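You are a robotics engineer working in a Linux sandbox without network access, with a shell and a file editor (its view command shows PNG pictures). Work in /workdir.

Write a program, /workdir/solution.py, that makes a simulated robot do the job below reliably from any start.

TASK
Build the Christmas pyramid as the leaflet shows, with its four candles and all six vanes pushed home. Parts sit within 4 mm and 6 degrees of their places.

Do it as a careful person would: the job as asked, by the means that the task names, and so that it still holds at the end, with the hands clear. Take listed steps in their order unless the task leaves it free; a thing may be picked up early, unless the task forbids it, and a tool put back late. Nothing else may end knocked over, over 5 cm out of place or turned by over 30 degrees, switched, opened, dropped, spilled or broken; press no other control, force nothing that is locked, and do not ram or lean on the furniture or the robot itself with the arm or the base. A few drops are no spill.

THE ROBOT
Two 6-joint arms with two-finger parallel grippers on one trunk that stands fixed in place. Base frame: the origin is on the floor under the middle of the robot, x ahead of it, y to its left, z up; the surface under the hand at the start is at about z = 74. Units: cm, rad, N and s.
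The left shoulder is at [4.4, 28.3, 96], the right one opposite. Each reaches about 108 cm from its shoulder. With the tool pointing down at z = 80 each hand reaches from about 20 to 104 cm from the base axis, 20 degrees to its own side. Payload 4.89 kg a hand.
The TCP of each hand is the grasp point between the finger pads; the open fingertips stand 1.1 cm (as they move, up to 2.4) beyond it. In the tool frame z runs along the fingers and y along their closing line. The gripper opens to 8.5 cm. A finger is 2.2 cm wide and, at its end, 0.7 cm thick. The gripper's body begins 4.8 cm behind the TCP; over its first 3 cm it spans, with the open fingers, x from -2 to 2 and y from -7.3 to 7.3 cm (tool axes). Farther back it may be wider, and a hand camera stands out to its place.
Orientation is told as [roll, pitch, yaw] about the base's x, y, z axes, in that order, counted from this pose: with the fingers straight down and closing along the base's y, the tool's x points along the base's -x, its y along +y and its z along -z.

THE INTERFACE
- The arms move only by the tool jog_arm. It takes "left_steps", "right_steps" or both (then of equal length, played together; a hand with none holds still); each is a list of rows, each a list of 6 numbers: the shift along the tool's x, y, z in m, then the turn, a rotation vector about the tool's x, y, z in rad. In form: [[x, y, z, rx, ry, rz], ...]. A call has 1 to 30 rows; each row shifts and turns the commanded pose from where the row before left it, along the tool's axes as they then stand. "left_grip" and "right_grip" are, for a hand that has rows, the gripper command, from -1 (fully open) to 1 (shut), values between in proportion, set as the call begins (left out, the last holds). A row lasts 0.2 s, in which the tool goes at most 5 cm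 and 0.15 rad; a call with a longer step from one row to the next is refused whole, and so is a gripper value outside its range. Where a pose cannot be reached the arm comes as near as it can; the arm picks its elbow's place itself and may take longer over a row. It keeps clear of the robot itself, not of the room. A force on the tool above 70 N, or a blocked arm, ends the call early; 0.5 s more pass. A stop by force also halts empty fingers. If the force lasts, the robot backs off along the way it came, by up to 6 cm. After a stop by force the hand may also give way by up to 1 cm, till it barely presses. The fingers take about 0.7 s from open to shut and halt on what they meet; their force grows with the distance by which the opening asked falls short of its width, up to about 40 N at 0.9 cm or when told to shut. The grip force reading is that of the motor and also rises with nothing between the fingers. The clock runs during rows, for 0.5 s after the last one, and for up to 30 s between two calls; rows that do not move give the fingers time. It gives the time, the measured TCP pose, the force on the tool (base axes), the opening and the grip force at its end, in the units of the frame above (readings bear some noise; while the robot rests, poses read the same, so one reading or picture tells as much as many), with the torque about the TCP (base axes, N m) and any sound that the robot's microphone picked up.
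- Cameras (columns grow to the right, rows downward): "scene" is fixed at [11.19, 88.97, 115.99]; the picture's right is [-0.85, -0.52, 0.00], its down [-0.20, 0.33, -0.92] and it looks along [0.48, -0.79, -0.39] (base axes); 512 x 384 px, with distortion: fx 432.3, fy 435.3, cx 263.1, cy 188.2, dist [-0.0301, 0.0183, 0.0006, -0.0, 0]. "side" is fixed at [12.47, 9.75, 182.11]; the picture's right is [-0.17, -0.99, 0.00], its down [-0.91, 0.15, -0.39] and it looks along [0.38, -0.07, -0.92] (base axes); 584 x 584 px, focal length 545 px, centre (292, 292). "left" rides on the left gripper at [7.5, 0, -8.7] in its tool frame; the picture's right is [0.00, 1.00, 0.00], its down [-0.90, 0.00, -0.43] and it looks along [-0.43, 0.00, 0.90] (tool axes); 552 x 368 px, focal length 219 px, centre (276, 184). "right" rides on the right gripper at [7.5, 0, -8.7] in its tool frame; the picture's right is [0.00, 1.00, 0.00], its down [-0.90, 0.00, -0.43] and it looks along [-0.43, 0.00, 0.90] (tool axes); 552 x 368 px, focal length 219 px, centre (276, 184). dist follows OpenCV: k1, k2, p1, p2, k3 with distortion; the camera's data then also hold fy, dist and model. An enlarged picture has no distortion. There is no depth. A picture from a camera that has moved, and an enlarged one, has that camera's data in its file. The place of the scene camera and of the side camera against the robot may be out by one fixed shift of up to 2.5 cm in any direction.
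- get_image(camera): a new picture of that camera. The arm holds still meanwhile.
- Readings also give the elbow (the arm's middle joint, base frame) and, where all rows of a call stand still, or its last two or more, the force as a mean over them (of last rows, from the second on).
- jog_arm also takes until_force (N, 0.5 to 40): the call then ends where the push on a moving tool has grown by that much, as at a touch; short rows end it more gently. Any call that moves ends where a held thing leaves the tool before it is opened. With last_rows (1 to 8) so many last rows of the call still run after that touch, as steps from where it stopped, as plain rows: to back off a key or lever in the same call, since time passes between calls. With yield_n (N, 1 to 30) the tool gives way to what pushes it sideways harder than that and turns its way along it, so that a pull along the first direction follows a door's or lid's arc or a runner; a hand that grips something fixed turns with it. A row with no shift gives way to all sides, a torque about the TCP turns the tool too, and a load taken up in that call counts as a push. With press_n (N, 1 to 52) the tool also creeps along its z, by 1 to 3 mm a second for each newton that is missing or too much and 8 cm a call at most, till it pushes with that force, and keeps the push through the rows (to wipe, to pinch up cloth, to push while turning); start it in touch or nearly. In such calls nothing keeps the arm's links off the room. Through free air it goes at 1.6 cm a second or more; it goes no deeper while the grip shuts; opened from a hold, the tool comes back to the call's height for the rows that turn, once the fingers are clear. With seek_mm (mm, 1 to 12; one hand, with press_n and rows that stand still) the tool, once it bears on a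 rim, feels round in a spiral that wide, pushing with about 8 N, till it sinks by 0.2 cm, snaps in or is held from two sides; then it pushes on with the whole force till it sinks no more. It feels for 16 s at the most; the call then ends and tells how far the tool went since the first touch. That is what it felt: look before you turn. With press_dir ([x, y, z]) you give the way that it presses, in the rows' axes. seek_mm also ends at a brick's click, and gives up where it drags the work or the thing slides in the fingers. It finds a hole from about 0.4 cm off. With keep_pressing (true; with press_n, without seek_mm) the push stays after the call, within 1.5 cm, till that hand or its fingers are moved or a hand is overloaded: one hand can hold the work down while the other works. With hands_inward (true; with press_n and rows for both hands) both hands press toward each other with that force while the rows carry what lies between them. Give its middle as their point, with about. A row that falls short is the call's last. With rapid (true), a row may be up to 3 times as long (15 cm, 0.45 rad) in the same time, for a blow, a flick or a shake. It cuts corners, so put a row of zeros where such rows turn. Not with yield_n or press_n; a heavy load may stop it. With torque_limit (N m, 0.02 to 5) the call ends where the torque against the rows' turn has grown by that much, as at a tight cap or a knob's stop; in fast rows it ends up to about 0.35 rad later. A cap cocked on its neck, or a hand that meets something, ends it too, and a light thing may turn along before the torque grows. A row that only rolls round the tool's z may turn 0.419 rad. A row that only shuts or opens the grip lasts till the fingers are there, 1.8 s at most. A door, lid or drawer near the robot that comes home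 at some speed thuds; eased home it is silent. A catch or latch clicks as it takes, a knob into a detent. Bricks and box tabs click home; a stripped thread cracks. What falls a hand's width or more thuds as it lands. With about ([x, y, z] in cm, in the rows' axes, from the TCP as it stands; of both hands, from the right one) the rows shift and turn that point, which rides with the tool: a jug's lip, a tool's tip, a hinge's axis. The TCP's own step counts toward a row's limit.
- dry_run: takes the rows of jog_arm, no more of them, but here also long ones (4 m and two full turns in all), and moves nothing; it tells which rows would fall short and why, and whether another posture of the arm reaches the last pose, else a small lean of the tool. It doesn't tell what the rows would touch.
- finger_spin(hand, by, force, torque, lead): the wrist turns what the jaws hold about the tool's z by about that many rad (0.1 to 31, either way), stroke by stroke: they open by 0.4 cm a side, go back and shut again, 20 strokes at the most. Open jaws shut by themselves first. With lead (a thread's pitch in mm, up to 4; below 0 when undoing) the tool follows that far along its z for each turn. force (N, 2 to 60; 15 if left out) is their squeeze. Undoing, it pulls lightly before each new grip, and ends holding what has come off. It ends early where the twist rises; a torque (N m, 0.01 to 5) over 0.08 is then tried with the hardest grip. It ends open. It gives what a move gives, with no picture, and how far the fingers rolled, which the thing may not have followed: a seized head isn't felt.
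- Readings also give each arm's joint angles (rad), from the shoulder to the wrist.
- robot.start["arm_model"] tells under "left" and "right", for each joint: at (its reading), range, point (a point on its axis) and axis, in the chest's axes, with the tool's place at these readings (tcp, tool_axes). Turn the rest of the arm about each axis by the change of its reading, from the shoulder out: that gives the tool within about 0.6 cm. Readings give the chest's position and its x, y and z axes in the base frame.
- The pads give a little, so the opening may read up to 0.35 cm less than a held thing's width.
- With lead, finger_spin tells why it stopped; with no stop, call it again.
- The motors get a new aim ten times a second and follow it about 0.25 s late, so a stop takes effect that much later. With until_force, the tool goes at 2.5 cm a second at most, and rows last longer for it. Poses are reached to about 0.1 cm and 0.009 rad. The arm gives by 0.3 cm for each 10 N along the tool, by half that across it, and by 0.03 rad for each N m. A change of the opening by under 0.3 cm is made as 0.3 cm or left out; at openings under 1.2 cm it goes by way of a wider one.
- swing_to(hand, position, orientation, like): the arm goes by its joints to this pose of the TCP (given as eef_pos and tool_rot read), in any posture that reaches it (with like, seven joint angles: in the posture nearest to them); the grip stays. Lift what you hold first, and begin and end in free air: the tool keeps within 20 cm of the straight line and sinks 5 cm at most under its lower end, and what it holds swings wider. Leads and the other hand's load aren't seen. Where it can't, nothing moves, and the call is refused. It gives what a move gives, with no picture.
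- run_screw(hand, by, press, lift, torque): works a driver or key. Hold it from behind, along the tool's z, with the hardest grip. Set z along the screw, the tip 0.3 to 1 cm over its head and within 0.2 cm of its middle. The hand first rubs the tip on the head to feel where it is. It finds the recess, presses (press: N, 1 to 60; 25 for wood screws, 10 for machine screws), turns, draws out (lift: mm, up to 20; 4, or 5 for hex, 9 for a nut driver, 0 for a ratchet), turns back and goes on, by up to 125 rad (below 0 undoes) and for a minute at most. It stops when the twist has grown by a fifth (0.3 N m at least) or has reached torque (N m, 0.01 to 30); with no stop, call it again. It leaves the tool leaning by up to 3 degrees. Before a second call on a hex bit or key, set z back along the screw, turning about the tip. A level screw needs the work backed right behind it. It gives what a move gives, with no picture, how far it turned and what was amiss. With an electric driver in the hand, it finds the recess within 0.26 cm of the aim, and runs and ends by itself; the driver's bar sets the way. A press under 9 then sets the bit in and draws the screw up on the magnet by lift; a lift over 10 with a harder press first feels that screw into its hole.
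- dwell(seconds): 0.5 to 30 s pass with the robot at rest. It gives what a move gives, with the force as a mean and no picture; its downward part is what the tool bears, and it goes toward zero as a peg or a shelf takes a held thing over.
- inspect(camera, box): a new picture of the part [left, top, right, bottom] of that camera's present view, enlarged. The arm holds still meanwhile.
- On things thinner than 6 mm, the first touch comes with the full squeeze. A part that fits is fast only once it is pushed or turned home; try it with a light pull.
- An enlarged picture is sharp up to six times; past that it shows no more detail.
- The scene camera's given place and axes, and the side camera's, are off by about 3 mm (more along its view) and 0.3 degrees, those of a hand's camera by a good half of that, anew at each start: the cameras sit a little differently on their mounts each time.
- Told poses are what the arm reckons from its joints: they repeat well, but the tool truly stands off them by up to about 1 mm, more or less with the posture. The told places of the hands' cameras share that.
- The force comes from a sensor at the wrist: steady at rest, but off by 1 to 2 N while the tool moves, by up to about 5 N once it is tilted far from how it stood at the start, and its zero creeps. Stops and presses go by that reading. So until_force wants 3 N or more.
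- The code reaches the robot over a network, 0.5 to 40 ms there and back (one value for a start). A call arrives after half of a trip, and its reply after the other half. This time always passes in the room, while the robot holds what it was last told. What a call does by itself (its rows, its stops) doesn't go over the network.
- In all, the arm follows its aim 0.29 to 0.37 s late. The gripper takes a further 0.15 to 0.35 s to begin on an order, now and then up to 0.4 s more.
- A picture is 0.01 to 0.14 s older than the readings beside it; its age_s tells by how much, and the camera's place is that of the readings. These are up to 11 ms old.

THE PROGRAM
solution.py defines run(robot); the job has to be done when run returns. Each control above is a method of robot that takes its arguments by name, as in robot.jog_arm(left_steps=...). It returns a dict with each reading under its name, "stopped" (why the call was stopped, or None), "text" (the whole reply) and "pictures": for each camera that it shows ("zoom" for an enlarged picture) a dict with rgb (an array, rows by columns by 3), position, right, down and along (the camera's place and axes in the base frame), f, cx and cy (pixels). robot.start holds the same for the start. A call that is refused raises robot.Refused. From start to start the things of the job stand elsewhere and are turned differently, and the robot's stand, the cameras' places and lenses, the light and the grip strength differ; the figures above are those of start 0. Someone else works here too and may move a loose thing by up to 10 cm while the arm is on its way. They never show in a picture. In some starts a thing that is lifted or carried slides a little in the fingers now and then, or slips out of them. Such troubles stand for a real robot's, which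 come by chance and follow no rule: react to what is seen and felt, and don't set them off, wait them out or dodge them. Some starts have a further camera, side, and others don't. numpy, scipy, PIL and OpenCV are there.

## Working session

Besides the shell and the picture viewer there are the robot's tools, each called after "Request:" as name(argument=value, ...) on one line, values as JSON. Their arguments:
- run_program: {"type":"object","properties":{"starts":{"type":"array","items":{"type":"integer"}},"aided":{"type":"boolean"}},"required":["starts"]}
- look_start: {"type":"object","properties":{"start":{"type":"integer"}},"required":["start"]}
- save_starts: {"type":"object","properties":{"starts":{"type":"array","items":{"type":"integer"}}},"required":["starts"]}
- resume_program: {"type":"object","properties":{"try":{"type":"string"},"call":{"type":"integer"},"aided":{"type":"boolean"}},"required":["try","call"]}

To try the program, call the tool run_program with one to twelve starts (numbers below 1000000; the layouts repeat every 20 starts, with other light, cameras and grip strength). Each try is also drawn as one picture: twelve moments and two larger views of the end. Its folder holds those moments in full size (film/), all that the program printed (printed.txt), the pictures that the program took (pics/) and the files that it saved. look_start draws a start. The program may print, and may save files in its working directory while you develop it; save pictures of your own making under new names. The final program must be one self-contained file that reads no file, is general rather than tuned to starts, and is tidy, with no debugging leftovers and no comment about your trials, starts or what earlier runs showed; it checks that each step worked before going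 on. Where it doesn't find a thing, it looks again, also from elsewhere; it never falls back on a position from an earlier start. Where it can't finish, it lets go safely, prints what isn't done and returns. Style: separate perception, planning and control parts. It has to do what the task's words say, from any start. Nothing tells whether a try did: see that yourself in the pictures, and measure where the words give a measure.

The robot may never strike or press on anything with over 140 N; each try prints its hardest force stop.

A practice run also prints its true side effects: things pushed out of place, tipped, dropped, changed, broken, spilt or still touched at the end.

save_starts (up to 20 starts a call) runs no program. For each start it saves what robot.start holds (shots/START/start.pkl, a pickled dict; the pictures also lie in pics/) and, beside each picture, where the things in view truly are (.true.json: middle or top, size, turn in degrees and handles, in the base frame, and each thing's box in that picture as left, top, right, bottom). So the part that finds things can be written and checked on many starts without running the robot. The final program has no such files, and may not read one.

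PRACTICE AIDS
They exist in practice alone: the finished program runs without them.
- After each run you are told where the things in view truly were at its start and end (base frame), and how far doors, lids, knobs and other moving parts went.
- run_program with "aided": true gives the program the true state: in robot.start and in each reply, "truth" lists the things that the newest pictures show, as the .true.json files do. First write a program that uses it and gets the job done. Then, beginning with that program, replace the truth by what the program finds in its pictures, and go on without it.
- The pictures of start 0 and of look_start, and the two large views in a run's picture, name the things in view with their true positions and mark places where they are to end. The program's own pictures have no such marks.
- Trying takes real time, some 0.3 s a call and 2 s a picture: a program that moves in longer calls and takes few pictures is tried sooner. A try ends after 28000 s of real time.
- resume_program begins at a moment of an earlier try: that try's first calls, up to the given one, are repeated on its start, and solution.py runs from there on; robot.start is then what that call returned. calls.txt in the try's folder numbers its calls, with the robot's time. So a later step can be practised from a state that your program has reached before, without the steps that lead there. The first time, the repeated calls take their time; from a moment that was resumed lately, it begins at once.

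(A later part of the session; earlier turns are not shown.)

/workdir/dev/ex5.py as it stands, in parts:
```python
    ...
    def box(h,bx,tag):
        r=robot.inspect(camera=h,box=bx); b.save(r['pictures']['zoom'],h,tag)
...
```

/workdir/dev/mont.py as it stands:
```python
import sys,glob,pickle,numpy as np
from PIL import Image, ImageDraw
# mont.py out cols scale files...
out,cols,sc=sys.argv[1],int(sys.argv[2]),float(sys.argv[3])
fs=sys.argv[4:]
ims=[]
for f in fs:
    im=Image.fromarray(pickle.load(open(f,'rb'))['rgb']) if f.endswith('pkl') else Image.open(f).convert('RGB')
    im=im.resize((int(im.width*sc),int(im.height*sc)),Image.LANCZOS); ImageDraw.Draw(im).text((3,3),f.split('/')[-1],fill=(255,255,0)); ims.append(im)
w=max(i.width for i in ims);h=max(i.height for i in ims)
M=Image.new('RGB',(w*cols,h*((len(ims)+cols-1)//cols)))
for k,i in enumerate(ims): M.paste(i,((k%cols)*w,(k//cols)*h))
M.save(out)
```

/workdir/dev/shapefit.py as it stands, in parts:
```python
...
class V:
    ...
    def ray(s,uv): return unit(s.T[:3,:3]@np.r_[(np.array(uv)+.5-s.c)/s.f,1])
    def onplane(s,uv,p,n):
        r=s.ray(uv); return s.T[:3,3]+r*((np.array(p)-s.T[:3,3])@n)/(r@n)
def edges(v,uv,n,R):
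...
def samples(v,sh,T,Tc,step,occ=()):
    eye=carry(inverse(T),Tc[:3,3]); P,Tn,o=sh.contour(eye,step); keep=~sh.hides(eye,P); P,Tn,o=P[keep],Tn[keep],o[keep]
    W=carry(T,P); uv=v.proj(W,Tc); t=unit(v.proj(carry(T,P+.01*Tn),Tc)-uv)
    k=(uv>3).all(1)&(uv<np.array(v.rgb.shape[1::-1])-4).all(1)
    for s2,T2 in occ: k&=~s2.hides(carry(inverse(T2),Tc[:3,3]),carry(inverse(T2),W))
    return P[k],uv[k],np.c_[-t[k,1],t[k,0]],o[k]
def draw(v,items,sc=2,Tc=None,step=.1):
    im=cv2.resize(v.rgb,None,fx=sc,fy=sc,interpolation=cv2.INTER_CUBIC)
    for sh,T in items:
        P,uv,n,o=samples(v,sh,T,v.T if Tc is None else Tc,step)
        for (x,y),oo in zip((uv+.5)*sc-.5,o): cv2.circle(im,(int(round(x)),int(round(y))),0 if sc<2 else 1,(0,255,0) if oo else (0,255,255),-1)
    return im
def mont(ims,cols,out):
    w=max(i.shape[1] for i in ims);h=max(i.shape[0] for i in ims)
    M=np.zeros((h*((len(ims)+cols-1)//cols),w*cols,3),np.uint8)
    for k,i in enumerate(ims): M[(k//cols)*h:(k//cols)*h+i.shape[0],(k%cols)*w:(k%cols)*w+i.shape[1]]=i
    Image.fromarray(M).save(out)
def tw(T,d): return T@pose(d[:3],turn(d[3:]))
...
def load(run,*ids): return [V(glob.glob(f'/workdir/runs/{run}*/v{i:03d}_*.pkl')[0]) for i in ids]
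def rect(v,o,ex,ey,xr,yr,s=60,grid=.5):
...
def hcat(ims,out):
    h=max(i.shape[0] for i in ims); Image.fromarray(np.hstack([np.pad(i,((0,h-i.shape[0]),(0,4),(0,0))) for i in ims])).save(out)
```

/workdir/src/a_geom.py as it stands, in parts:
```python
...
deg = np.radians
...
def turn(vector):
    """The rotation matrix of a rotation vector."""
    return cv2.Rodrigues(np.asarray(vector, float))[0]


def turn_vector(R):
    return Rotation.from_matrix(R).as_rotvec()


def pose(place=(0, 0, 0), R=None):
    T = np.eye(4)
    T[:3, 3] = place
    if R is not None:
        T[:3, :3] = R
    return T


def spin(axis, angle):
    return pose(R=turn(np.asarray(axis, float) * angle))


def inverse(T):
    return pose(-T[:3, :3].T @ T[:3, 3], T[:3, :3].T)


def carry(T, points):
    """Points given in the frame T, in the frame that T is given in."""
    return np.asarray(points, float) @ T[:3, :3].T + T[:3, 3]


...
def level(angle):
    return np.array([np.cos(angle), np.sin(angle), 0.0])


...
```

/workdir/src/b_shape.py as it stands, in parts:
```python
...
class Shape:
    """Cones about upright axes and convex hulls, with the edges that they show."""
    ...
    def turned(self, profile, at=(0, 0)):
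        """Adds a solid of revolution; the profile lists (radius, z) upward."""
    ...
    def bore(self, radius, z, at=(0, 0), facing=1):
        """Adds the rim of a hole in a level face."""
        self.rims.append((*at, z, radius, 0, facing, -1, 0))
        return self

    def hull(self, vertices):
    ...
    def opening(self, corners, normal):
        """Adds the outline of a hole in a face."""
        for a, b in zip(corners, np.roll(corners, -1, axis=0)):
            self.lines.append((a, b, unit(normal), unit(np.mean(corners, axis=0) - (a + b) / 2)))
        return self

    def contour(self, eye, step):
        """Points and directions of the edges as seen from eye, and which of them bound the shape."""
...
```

View /workdir/tmp/a.png

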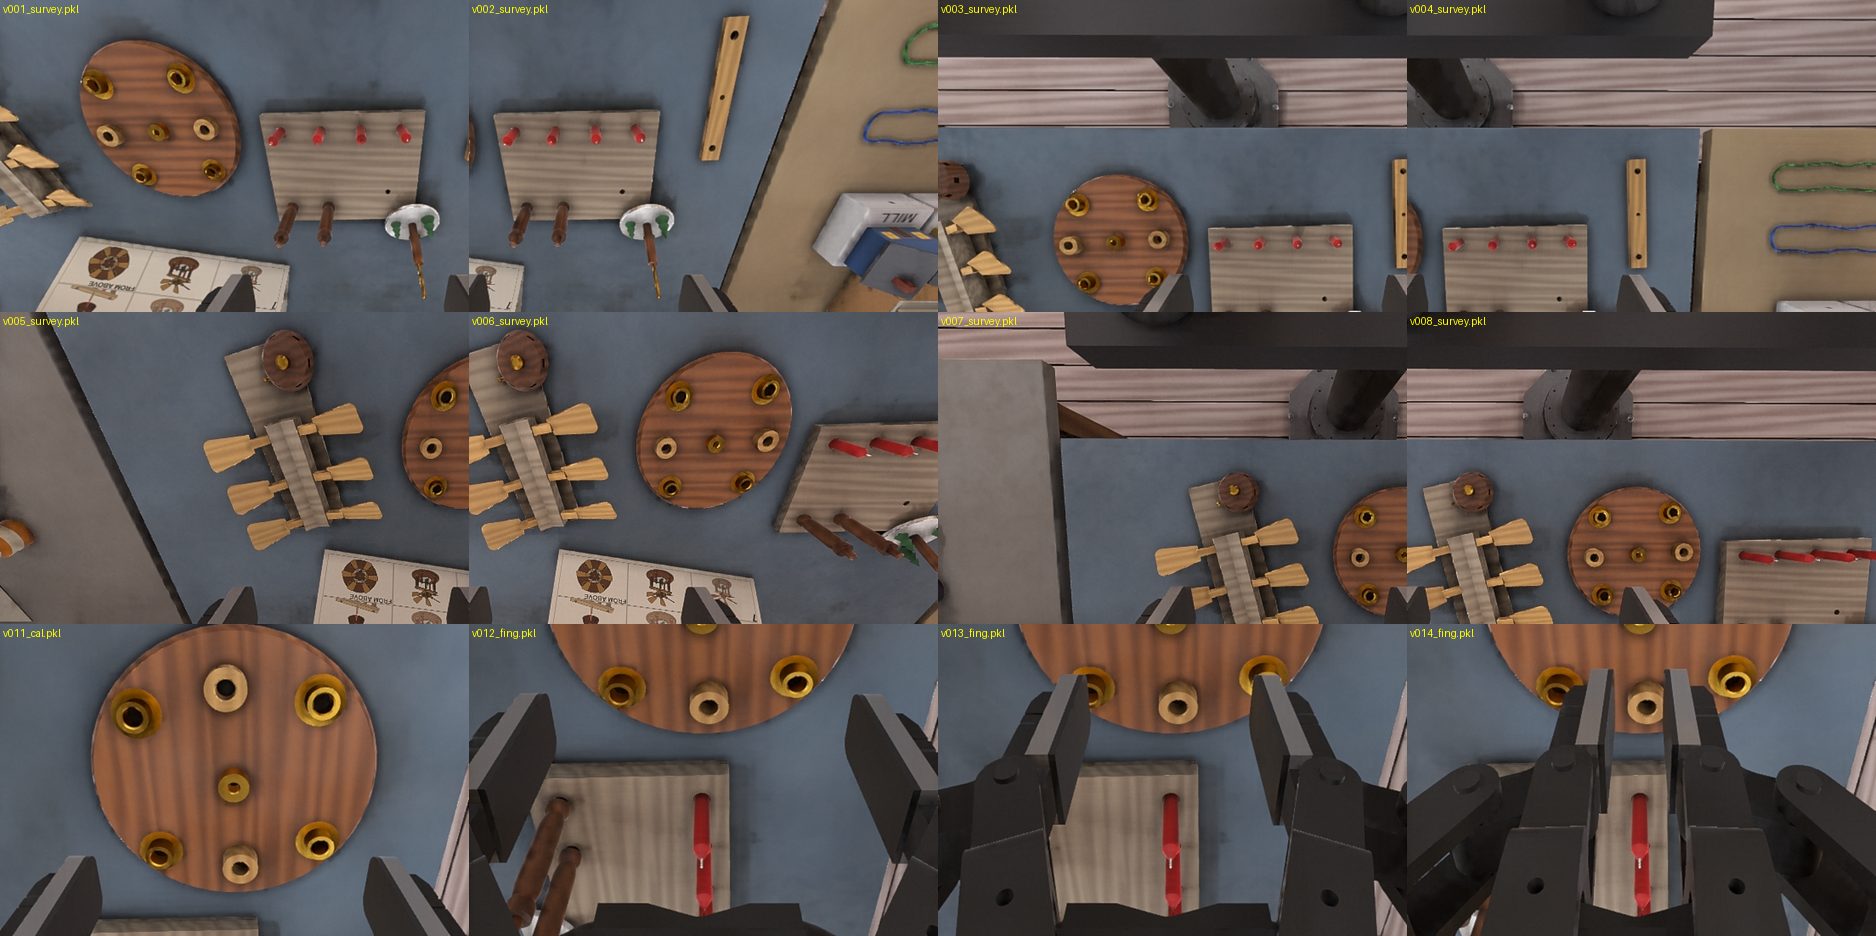

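```bash
cd /workdir; cat >> dev/shapefit.py <<'EOF'
from scipy.spatial import cKDTree
class U:
    def __init__(s,T,sig,name=''): s.T=T.copy(); s.T0=T.copy(); s.sig=np.array(sig,float); s.name=name
MOUNT={}; SWAY={}
def attach(v,run):
    v.mount=MOUNT.setdefault((run,v.d['hand']),U(np.eye(4),[.2]*3+[.003]*3,f'mount {run} {v.d["hand"]}'))
    v.sway=SWAY.setdefault((run,tuple(np.round(v.T[:3,3],1))),U(np.eye(4),[.04]*3+[.001]*3))
    return v
def L(run,*ids): return [attach(v,run) for v in load(run,*ids)]
def cam(v,nosway=False): return v.T@v.mount.T if nosway else v.T@v.sway.T@v.mount.T
def bundle(obs,par,free,wins,step=.15,ssig=.3,quiet=False):
    """obs: (view, make, U, occluders[(make,U)], nosway)"""
    par0=dict(par); us=[]
    for o in obs:
        for u in(o[0].mount,o[0].sway,o[2]):
            if not any(u is x for x in us): us.append(u)
    nf=len(free); idx={id(u):nf+6*i for i,u in enumerate(us)}; N=nf+6*len(us)
    for R in wins:
        H=np.zeros((N,N)); g=np.zeros(N); st=[]; cache={}
        for v,make,u,occ,ns in obs:
            if make not in cache:
                class Tr(dict):
                    used=set()
                    def __getitem__(s,k): s.used.add(k); return dict.__getitem__(s,k)
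                t=Tr(par); sh=make(t); pert={}
                for i,k in enumerate(free):
                    if k in t.used: q=dict(par); q[k]+=.01; pert[i]=make(q)
                cache[make]=sh,pert
            sh,pert=cache[make]; C=cam(v,ns); T=u.T
            stp=max(step,4*np.linalg.norm(C[:3,3]-T[:3,3])/v.f)
            P,uv,n,o=samples(v,sh,T,C,stp,[(m(par),w.T) for m,w in occ])
            if len(P)<3: continue
            d,s=edges(v,uv,n,R)
            M=inverse(C)@T; c=carry(M,P); a=v.f/c[:,2:]*np.c_[n,-(n*c[:,:2]).sum(1)/c[:,2]]; ab=a@M[:3,:3]
            J=np.zeros((len(P),N)); J[:,idx[id(u)]:idx[id(u)]+6]=np.c_[ab,np.cross(P,ab)]
            for w in(v.mount,) if ns else (v.mount,v.sway): J[:,idx[id(w)]:idx[id(w)]+6]=-np.c_[a,np.cross(c,a)]
            eye=carry(inverse(T),C[:3,3])
            for i,s2 in pert.items():
                P2,T2,_=s2.contour(eye,stp); dd,ii=cKDTree(P2).query(P); Q=P2[ii]; Q=Q+T2[ii]*((P-Q)*T2[ii]).sum(1)[:,None]
                J[:,i]=np.where((np.linalg.norm(Q-P,axis=1)<.12)&(dd<stp*.7),((Q-P)*ab).sum(1)/.01,0)
            w=(s>1.5)*s/(s+3)*np.clip(1-(d/(R*1.1))**2,0,1)**2
            H+=J.T@(J*w[:,None]); g+=J.T@(w*d); ok=(s>1.5)&(abs(d)<1); st.append(f'{ok.mean():.2f}')
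        for u in us:
            D=inverse(u.T0)@u.T; e=np.r_[D[:3,3],turn_vector(D[:3,:3])]; sl=slice(idx[id(u)],idx[id(u)]+6); H[sl,sl]+=np.diag(1/u.sig**2); g[sl]-=e/u.sig**2
        for i,k in enumerate(free): H[i,i]+=1/ssig**2; g[i]-=(par[k]-par0[k])/ssig**2
        x=np.linalg.solve(H,g)
        for i,k in enumerate(free): par[k]+=x[i]
        for u in us: u.T=tw(u.T,x[idx[id(u)]:idx[id(u)]+6])
    if quiet: return
    sd=np.sqrt(np.diag(np.linalg.inv(H))); print('fit',' '.join(st)); print(' '.join(f'{k}={par[k]:.3f}({sd[i]*1000:.0f})' for i,k in enumerate(free)))
    for u in us:
        if u.name: print(' ',u.name,np.round(u.T[:3,3],2),np.round(np.degrees(Rotation.from_matrix(u.T[:3,:3]).as_euler('xyz')),2))
    print('  sway rms',np.round(np.std([u.T[:3,3] for u in us if not u.name and u.sig[0]==.04],axis=0),3))
EOF
cat > dev/m_all.py <<'EOF'
exec(open('/workdir/dev/shapefit.py').read())
def base(p):
    s=Shape().turned([(p['R'],0),(p['R'],p['h1']),(p['R2'],p['h'])])
    s.turned([(p['br'],p['h']),(p['br'],p['bh'])]).bore(p['bi'],p['bh'])
    for a in(-1,1):
        at=(a*p['px'],0); s.turned([(p['pr'],p['h']),(p['pr'],p['ph'])],at).bore(p['pi'],p['ph'],at)
        for b in(-1,1):
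            at=(a*p['cx'],b*p['cy']); s.turned([(p['dr'],p['h']),(p['dr'],p['h']+.1),(p['cr'],p['h']+.1),(p['cr'],p['ch'])],at).bore(p['ci'],p['ch'],at)
    return s
par=dict(R=11.6,h1=1.,R2=11.2,h=1.6,br=1.2,bh=2.9,bi=.39,px=7.5,pr=1.5,ph=3.1,pi=.7,cx=6.0,cy=6.8,dr=1.88,cr=1.16,ch=2.9,ci=.72)
bk=list(par)
def hub(p):
    s=Shape().turned([(1.1,0),(1.1,p['z0']),(p['HR'],p['z0']),(p['HR2'],p['z1']),(p['rk'],p['z1']),(p['rk'],p['z2']),(p['rt'],p['L'])])
    k=(p['HR2']-p['HR'])/(p['z1']-p['z0'])
    for i in range(6):
        c=[]
        for y,z in((-1,p['sa']),(1,p['sa']),(1,p['sb']),(-1,p['sb'])):
            r=p['HR']+k*(z-p['z0']); y=y*p['sw']; c.append([np.sqrt(r*r-y*y)+.02,y,z])
        R=turn(Z*i*np.pi/3); s.opening(np.array(c)@R.T,R@[1,0,-k])
    return s
hp=dict(z0=1.,HR=3.46,HR2=2.76,z1=3.21,rk=.745,z2=5.1,rt=.5,L=5.36,sa=2.14,sb=2.74,sw=.475); par.update(hp)
def vane(p):
    s=Shape().box((0,p['Ls']),(-p['vw'],p['vw']),(-p['vh'],p['vh']))
    o=[(p['x0'],p['w0']),(p['xa'],p['wa']),(p['xb'],p['wb']),(p['xc'],p['wc']),(p['x1'],p['w1'])]
    R=turn(X*p['pitch']/3)
    s.hull([R@[x,a*w,b*p['th']] for x,w in o for a in(-1,1) for b in(-1,1)]); return s
vp=dict(Ls=3.1,vw=.58,vh=.6,x0=2.85,w0=1.4,xa=8.3,wa=2.45,xb=8.9,wb=2.35,xc=9.35,wc=2.0,x1=9.55,w1=1.45,pitch=3*deg(30),th=.12); par.update(vp)
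def pads(w):
    def make(p):
        s=Shape(); tip=p['tip']-p['PL']+np.sqrt(p['PL']**2-(w/2-p['pa'])**2)
        for a in(-1,1):
            y=(a*(w/2+p['gap']),a*(w/2+p['pt'])); r=.42
            prof=[(-p['pw'],tip-p['pl']),(p['pw'],tip-p['pl'])]+[(b*(p['pw']-r+r*np.cos(t)),tip-r+r*np.sin(t)) for b in(-1,1) for t in np.linspace(0,np.pi/2,4)]
            s.hull([(x,yy,z) for x,z in prof for yy in y])
        return s
    return make
fp=dict(tip=2.4,PL=5.7,pa=.64,gap=0.0,pt=.65,pw=1.1,pl=3.75); par.update(fp)
def link(w):
    def make(p):
        s=Shape(); tip=2.4-5.7+np.sqrt(5.7**2-(w/2-.64)**2)
        for a in(-1,1): s.box((-1.4,1.4),(a*(w/2+.15),a*(w/2+1.4)),(tip-5.2,tip-3.85))
        return s
    return make
flat=[1,1,1,1e-4,1e-4,.05]; obs=[]
ub=U(pose([47.8,-2.6,74],turn(Z*deg(-86.2))),flat,'base003')
obs+=[(v,base,ub,(),0) for v in L('003',1,2,3,4,5)]
for run,p in(('007_start0',pose([47.8,-2.6,74],turn(Z*deg(-86.2)))),('007_start13',pose([68.9,6.5,74],turn(Z*deg(-174))))):
    u=U(p,flat,'base'+run); obs+=[(v,base,u,(),0) for v in L(run,9,10,11,15,16,17)]
bundle(obs,par,[],(8,6,4,3),step=.3,quiet=True); bundle(obs,par,bk,(3,2,2,2),step=.3)
uh=U(pose([37.4,-30.7,74.6],turn(Z*deg(148))),flat,'hub'); o2=[(v,hub,uh,(),0) for v in L('003',6,7,8,9)]
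az=deg(104); Rv=turn(Z*az)@turn(-Y*deg(17)); uv_=U(pose(np.array([51.9,-24.6,78])-Rv@[3.8,0,0],Rv),[.3]*3+[.05]*3,'vane'); o3=[(v,vane,uv_,(),0) for v in L('003',10,11,12,13,14)]
o4=[]
for run in('007_start0','007_start13'):
    for v in L(run,12,13,14,18,19,20):
        u=U(pose(*v.d['pose']),[.01]*3+[.0005]*3); o4.append((v,pads(v.d['width']),u,[(link(v.d['width']),u)],1))
al=obs+o2+o3+o4
for w in(v.mount for v in [o[0] for o in obs]): w.keep=w.sig.copy(); w.T0k=w.T0
bundle(al,par,['tip','pw','pt']+list(vp),(10,8,6,5,4),step=.2,ssig=.1,quiet=True)
bundle(al,par,bk+[k for k in hp if k!='z0']+list(vp)+list(fp),(4,3,3,2,2,2),step=.2,ssig=.1)
print('pitch',np.degrees(par['pitch']/3))
mont([draw(v,[(m(par),u.T)],1,cam(v,ns),.1) for v,m,u,_,ns in o3[1:]+o4[:3]+o4[-1:]],4,'/workdir/tmp/a.png')
pickle.dump({k:u.T for k,u in MOUNT.items()},open('/workdir/tmp/mounts.pkl','wb'))
EOF
time python3 dev/m_all.py
```

```text
fit 0.90 0.84 0.91 0.90 0.85 0.79 0.89 0.79 0.77 0.90 0.82 0.91 0.91 0.91 0.87 0.88 0.87
R=11.630(19) h1=0.882(31) R2=11.218(18) h=1.564(27) br=1.208(4) bh=2.844(27) bi=0.417(7) px=7.525(12) pr=1.513(3) ph=3.064(26) pi=0.697(4) cx=6.022(10) cy=6.826(11) dr=1.886(3) cr=1.163(2) ch=2.840(26) ci=0.717(3)
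  mount 003 right [ 0.03 -0.11 -0.24] [-0.28 -0.17 -0.13]
  base003 [47.84 -2.58 74.22] [ -0.    -0.   -86.15]
  mount 007_start0 left [ 0.07 -0.09 -0.36] [-0.21  0.07 -0.21]
  base007_start0 [47.85 -2.56 74.32] [ -0.     0.   -86.07]
  mount 007_start0 right [-0.01 -0.09 -0.32] [-0.27 -0.08 -0.15]
  mount 007_start13 left [-0.01 -0.26  0.08] [-0.04 -0.03  0.02]
  base007_start13 [68.88  6.49 74.25] [  -0.    -0.  -174.3]
  mount 007_start13 right [ 0.22 -0.05 -0.21] [-0.18  0.04 -0.05]
  sway rms [0.012 0.01  0.009]
fit 0.89 0.83 0.91 0.90 0.84 0.78 0.89 0.79 0.76 0.89 0.81 0.92 0.91 0.90 0.88 0.89 0.87 0.88 0.96 0.81 0.83 0.91 0.85 0.94 0.94 0.80 0.75 0.82 0.89 0.74 0.94 0.96 0.73 0.88 0.95 0.73 0.87 0.89
R=11.554(12) h1=0.852(22) R2=11.144(11) h=1.530(19) br=1.200(3) bh=2.807(20) bi=0.415(7) px=7.475(8) pr=1.503(2) ph=3.023(19) pi=0.693(3) cx=5.982(6) cy=6.781(7) dr=1.874(2) cr=1.156(2) ch=2.800(19) ci=0.711(2) HR=3.456(12) HR2=2.754(10) z1=3.165(11) rk=0.740(4) z2=5.097(21) rt=0.486(32) L=5.363(43) sa=2.143(9) sb=2.731(10) sw=0.470(4) Ls=2.940(12) vw=0.599(3) vh=0.552(7) x0=2.687(13) w0=1.398(6) xa=8.361(36) wa=2.409(10) xb=8.859(41) wb=2.275(21) xc=9.209(34) wc=1.962(33) x1=9.373(28) w1=1.508(39) pitch=1.441(22) th=0.112(3) tip=2.381(71) PL=5.628(79) pa=0.605(35) gap=0.009(2) pt=0.677(3) pw=1.092(3) pl=3.722(7)
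  mount 003 right [ 0.01 -0.07 -0.14] [-0.25 -0.14 -0.1 ]
  base003 [47.84 -2.59 74.34] [ -0.    -0.   -86.16]
  mount 007_start0 left [ 0.08 -0.06 -0.29] [-0.22  0.03 -0.24]
  base007_start0 [47.85 -2.56 74.51] [ -0.    -0.   -86.06]
  mount 007_start0 right [-0.02  0.01 -0.27] [-0.18 -0.08 -0.16]
  mount 007_start13 left [-0.09 -0.18  0.1 ] [-0.01 -0.02 -0.07]
  base007_start13 [68.87  6.48 74.53] [  -0.     -0.   -174.22]
  mount 007_start13 right [ 0.19  0.08 -0.29] [-0.15  0.06 -0.11]
  hub [ 37.34 -30.75  74.74] [  0.   0. 148.]
  vane [ 52.76 -28.11  76.93] [  0.28 -16.47 103.87]
  sway rms [0.019 0.012 0.025]
pitch 27.512486291466438
real	0m17.069s
user	0m31.921s
sys	0m0.302s
```

View /workdir/tmp/a.png

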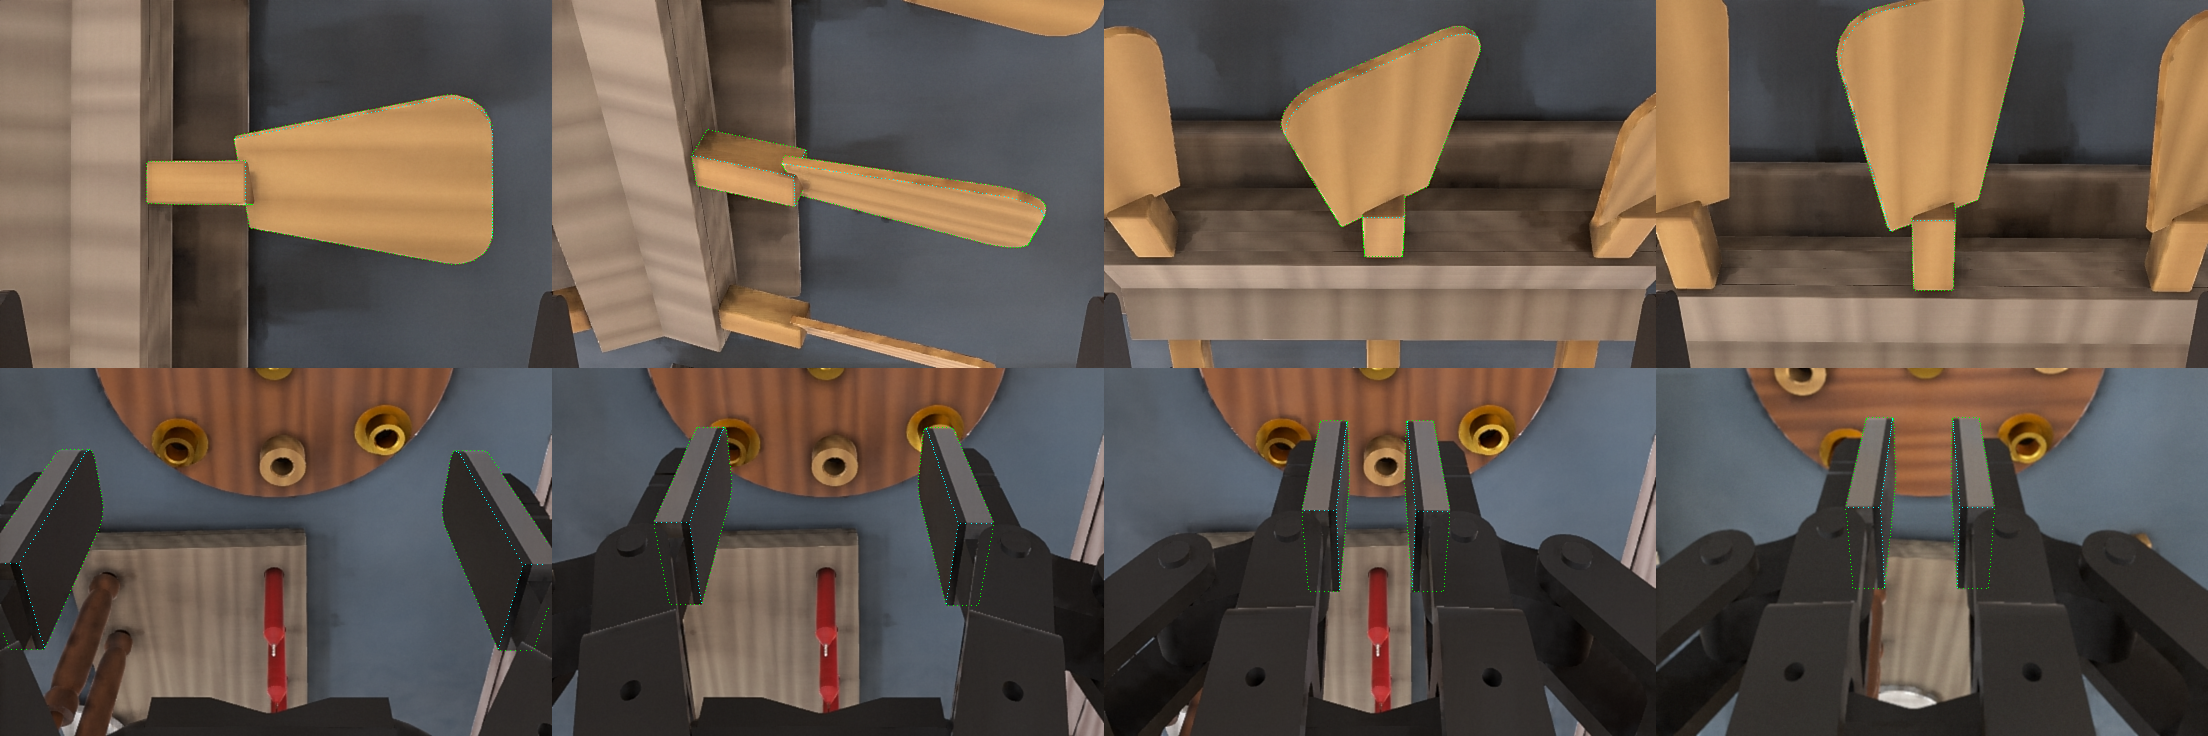

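```bash
cd /workdir; cat > dev/m_r2.py <<'EOF'
exec(open('/workdir/dev/shapefit.py').read())
ms=pickle.load(open('tmp/mounts.pkl','rb'))
def LL(run,*ids,m='007_start0'):
    vs=load(run,*ids)
    for v in vs: v.T=v.T@ms[(m,v.d['hand'])]
    return vs
v1,v5,v7=LL('007_start0',1,5,7)
a=deg(1.3)
i1=rect(v1,[47.75,25.3,75.9],level(a),level(a+np.pi/2),(-6,20),(-16,16),22,2)
a=deg(14); c=[53.35,-30.45,74.8]
i2=rect(v5,c,level(a),level(a+np.pi/2),(-22,13),(-12,12),22,2)
import json
def J(f):
    d=json.load(open(f+'.json')); d={k:np.array(x) if isinstance(x,list) else x for k,x in d.items()}; d['rgb']=np.array(Image.open(f+'.png').convert('RGB')); pickle.dump(d,open('tmp/x.pkl','wb')); return V('tmp/x.pkl')
s=J('shots/0/pics/000_side'); sc=J('shots/0/pics/000_scene')
def tri(obs):
    A=np.zeros((3,3));b=np.zeros(3)
    for v,uv in obs:
        r=v.ray(uv); M=np.eye(3)-np.outer(r,r); A+=M; b+=M@v.T[:3,3]
    return np.round(np.linalg.solve(A,b),1)
print(tri([(s,(225,82)),(sc,(149,74))]),tri([(s,(440,85)),(sc,(260,59))]),tri([(s,(233,218)),(sc,(193,187))]),tri([(s,(419,220)),(sc,(296,149))]))
print(sc.onplane((146,169),[0,0,74],Z))
v12,=LL('003',12); v8,=LL('003',8)
i3=rect(v12,np.array(c)+level(a)*9.9,level(a+np.pi/2),Z,(-5,5),(-1,6),50)
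hcat([i1,i2,i3],'tmp/a.png')
EOF
python3 dev/m_r2.py; python3 dev/mont.py tmp/b.png 3 1 shots/3/pics/000_scene.png shots/4/pics/000_scene.png shots/14/pics/000_scene.png
```

```text
[ 92.3   9.4 100.4] [ 84.7 -31.5 100.5] [77.8 12.4 74.1] [ 70.2 -29.4  73.9]
[98.04691054  8.73460348 74.        ]
```

View /workdir/tmp/a.png

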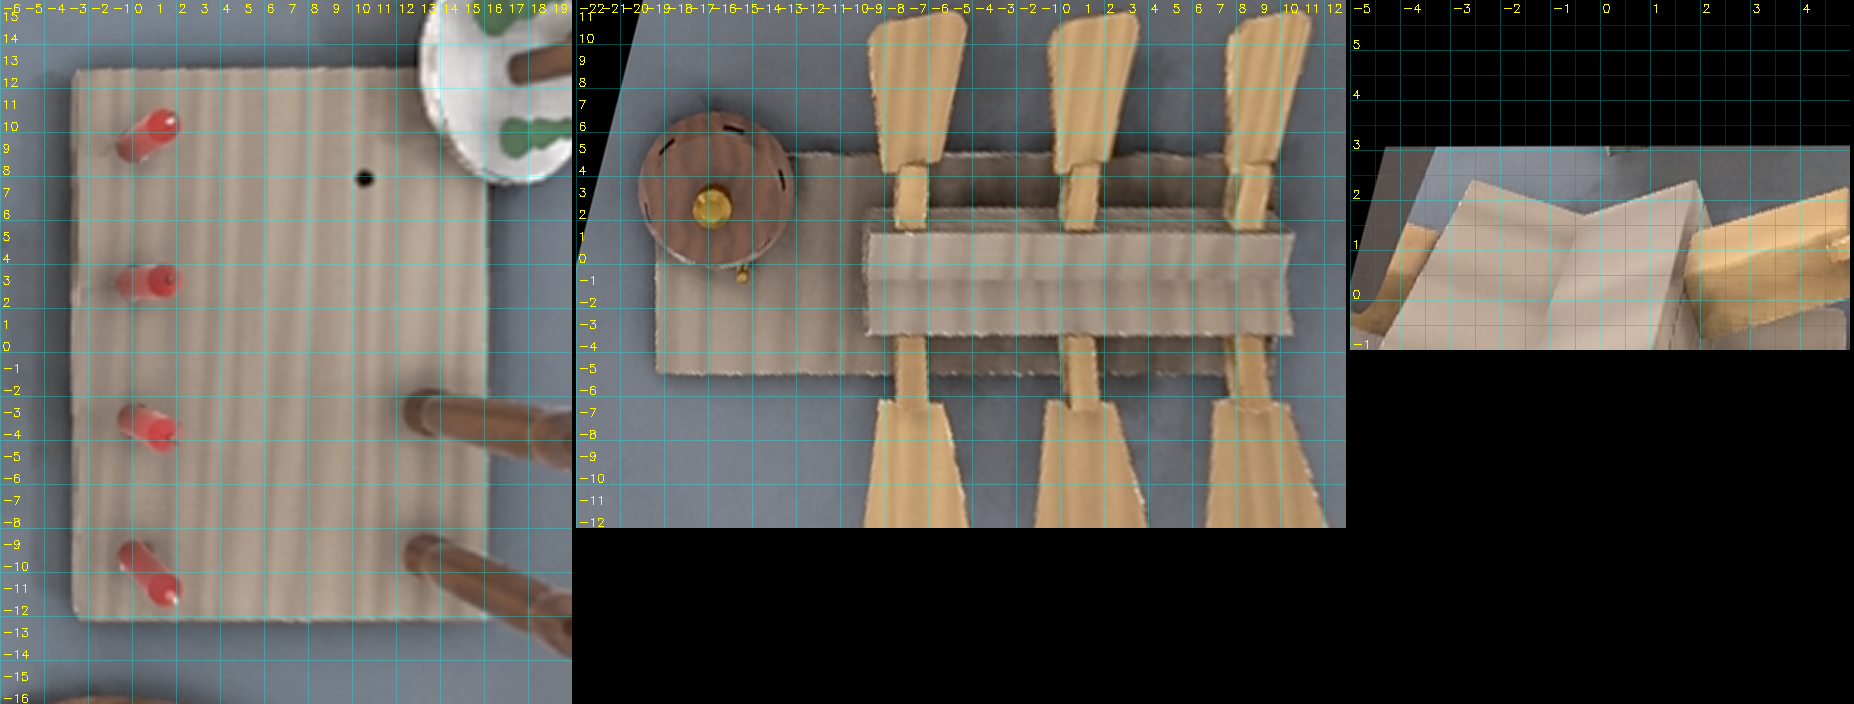

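```bash
cd /workdir; cat > dev/m_all2.py <<'EOF'
exec(open('/workdir/dev/shapefit.py').read())
ms=pickle.load(open('tmp/mounts.pkl','rb'))
for run in('003','007_start0'):
    for h in('left','right'):
        T=ms[('007_start0',h)]@pose([0,0,.12]); MOUNT[(run,h)]=U(T,[.03]*3+[.001]*3)
def crack(p): return Shape().box((-p['cx'],p['cx']),(-p['cy'],p['cy']),(0,p['ch']))
def vrack(p):
    s=Shape().box((p['x0'],p['x1']),(-p['y'],p['y']),(0,p['h']))
    for a in(-1,1): s.hull([(x,a*y,z) for x in(-p['bx'],p['bx']) for y,z in((0,.8),(p['yb'],.8),(p['yb'],p['zb']),(p['yt'],p['zt']),(0,p['zm']))])
    return s
def vane(p):
    s=Shape().box((0,2.97),(-.6,.6),(-.56,.56)); R=turn(X*deg(27.7))
    s.hull([R@[x,a*w,b*.115] for x,w in[(2.7,1.4),(8.4,2.42),(8.9,2.28),(9.25,1.96),(9.4,1.5)] for a in(-1,1) for b in(-1,1)]); return s
def tt(p):
    s=Shape().turned([(.2,0),(.3,.1),(.3,p['d0']),(p['dr'],p['d0']),(p['dr'],p['d1']-.12),(p['dr']-.12,p['d1']),(p['sr'],p['d1']),(p['sr'],p['s1']),(p['rr'],p['s1']),(p['rr'],p['L']-.12),(p['rr']-.12,p['L'])])
    for i in range(3):
        k=p[f'k{i}']/5; prof=[(.17,0),(.17,.45),(1.25,.45),(.55,1.9),(.95,1.9),(.33,3.15),(.62,3.15),(0.0,4.5)]
        s.turned([(r*k,p['d1']+z*k) for r,z in prof],(p[f'tx{i}'],p[f'ty{i}']))
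    return s
par=dict(cx=9.4,cy=12.5,ch=2.,x0=-18.4,x1=9.8,y=5.,h=.8,bx=9.,yb=2.7,zb=2.,yt=2.1,zt=4.1,zm=3.4,
 d0=1.4,dr=5.,d1=2.1,sr=.75,s1=10.6,rr=.3,L=16.7,k0=5.,k1=4.1,k2=4.6,tx0=3.2,ty0=.9,tx1=-2.3,ty1=2.3,tx2=-.85,ty2=-3.2)
flat=[1,1,.05,1e-4,1e-4,.05]; a=deg(1.3)
uc=U(pose(np.array([47.75,25.3,74])+turn(Z*a)@[6.8,.3,0],turn(Z*a)),flat,'crack'); a=deg(14)
ur=U(pose([53.35,-30.45,74],turn(Z*a)),[.1,.1,.05,1e-4,1e-4,.05],'vrack')
obs=[(v,crack,uc,(),0) for v in L('007_start0',1,2,3,4,8,11,12)+L('003',18,19,20)]
vs=[]
for sgn in(0,1):
    for x in(-7.2,0,7.2):
        vs.append(U(ur.T@spin(Z,sgn*np.pi)@pose([x,2.45,2.8],turn(Z*np.pi/2)@turn(-Y*deg(16.7))),[.3]*3+[.02]*3,f'vane{sgn}{x}'))
views=L('007_start0',5,6,7,8)+L('003',10,11,12,13,14)
obs+=[(v,vrack,ur,[(vane,u) for u in vs],0) for v in views+L('003',6,7,8,9)]+[(v,vane,u,[(vrack,ur)],0) for v in views for u in vs]
bundle(obs,par,[],(6,4),step=.3,quiet=True); bundle(obs,par,list(par)[:13],(10,8,6,4,3,2,2),step=.3)
for u in vs: D=inverse(ur.T)@u.T; print(np.round(D[:3,3],2),np.round(np.degrees(Rotation.from_matrix(D[:3,:3]).as_euler('xyz')),1))
ims=[draw(v,[(vrack(par),ur.T),(crack(par),uc.T)]+[(vane(par),u.T) for u in vs],1,cam(v),.3) for v in L('007_start0',6)+L('003',12,8)]
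o2=[]
for v,T in zip(L('005',1,2,3,4,5),[pose([51.5,41,74],turn(Z*deg(174)))]+[pose([46.94,10.03,103.96-15.47],turn(Z*deg(174)))]*3+[pose([46.94,10.03,108.96-15.47],turn(Z*deg(264)))]):
    o2.append((v,tt,U(T,[.2]*3+[.01,.01,.05],'tt'),(),0))
bundle(o2,par,[],(10,8,6),quiet=True); bundle(o2,par,[k for k in list(par)[13:] if k not in('dr',)],(8,6,4,4,3,2,2),ssig=.1)
ims+=[draw(v,[(tt(par),u.T)],1,cam(v),.15) for v,_,u,_,_ in (o2[0],o2[2],o2[4])]
mont(ims,3,'tmp/a.png')
EOF
time python3 dev/m_all2.py | grep -v "^fit\|vane[01]"
```

```text
cx=9.252(13) cy=12.501(12) ch=1.847(17) x0=-18.381(17) x1=9.617(51) y=5.018(5) h=0.568(11) bx=8.990(10) yb=2.628(5) zb=2.262(58) yt=2.143(3) zt=3.641(10) zm=2.955(10)
  crack [54.48 25.83 74.07] [-0.   -0.    1.45]
  vrack [ 53.35 -30.5   74.05] [ 0.    0.   13.93]
  sway rms [0.01  0.015 0.017]
[-7.19  2.43  2.86] [ -0.4 -16.5  90.1]
[0.04 2.44 2.87] [ -2.1 -16.   90.6]
[7.22 2.44 2.86] [  0.  -16.6  90. ]
[ 7.22 -2.41  2.85] [ -0.2 -17.1 -90.1]
[ 0.01 -2.38  2.91] [ -0.1 -16.9 -90. ]
[-7.19 -2.4   2.87] [ -0.2 -17.1 -89.8]
d0=1.377(12) d1=2.149(12) sr=0.784(2) s1=10.575(23) rr=0.344(4) L=16.340(32) k0=5.070(11) k1=4.129(11) k2=4.702(11) tx0=3.152(14) ty0=0.919(44) tx1=-2.447(32) ty1=2.287(34) tx2=-0.808(45) ty2=-3.271(13)
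  mount 005 left [-0.1  -0.1   0.09] [-0.08 -0.13 -0.02]
  tt [51.59 41.05 74.06] [ -0.56  -0.46 178.11]
  tt [46.91 10.08 88.55] [ -0.55  -0.75 178.27]
  mount 005 right [ 0.03 -0.07  0.01] [-0.09  0.   -0.02]
  tt [46.9   9.88 88.53] [ 6.6000e-01 -4.0000e-02  1.7705e+02]
  tt [46.89 10.07 88.48] [ 4.0000e-01 -9.0000e-02  1.7151e+02]
  tt [47.06 10.13 93.53] [ 3.00e-02 -1.60e-01 -9.54e+01]
  sway rms [0.002 0.002 0.001]
real	0m6.974s
user	0m12.658s
sys	0m0.096s
```

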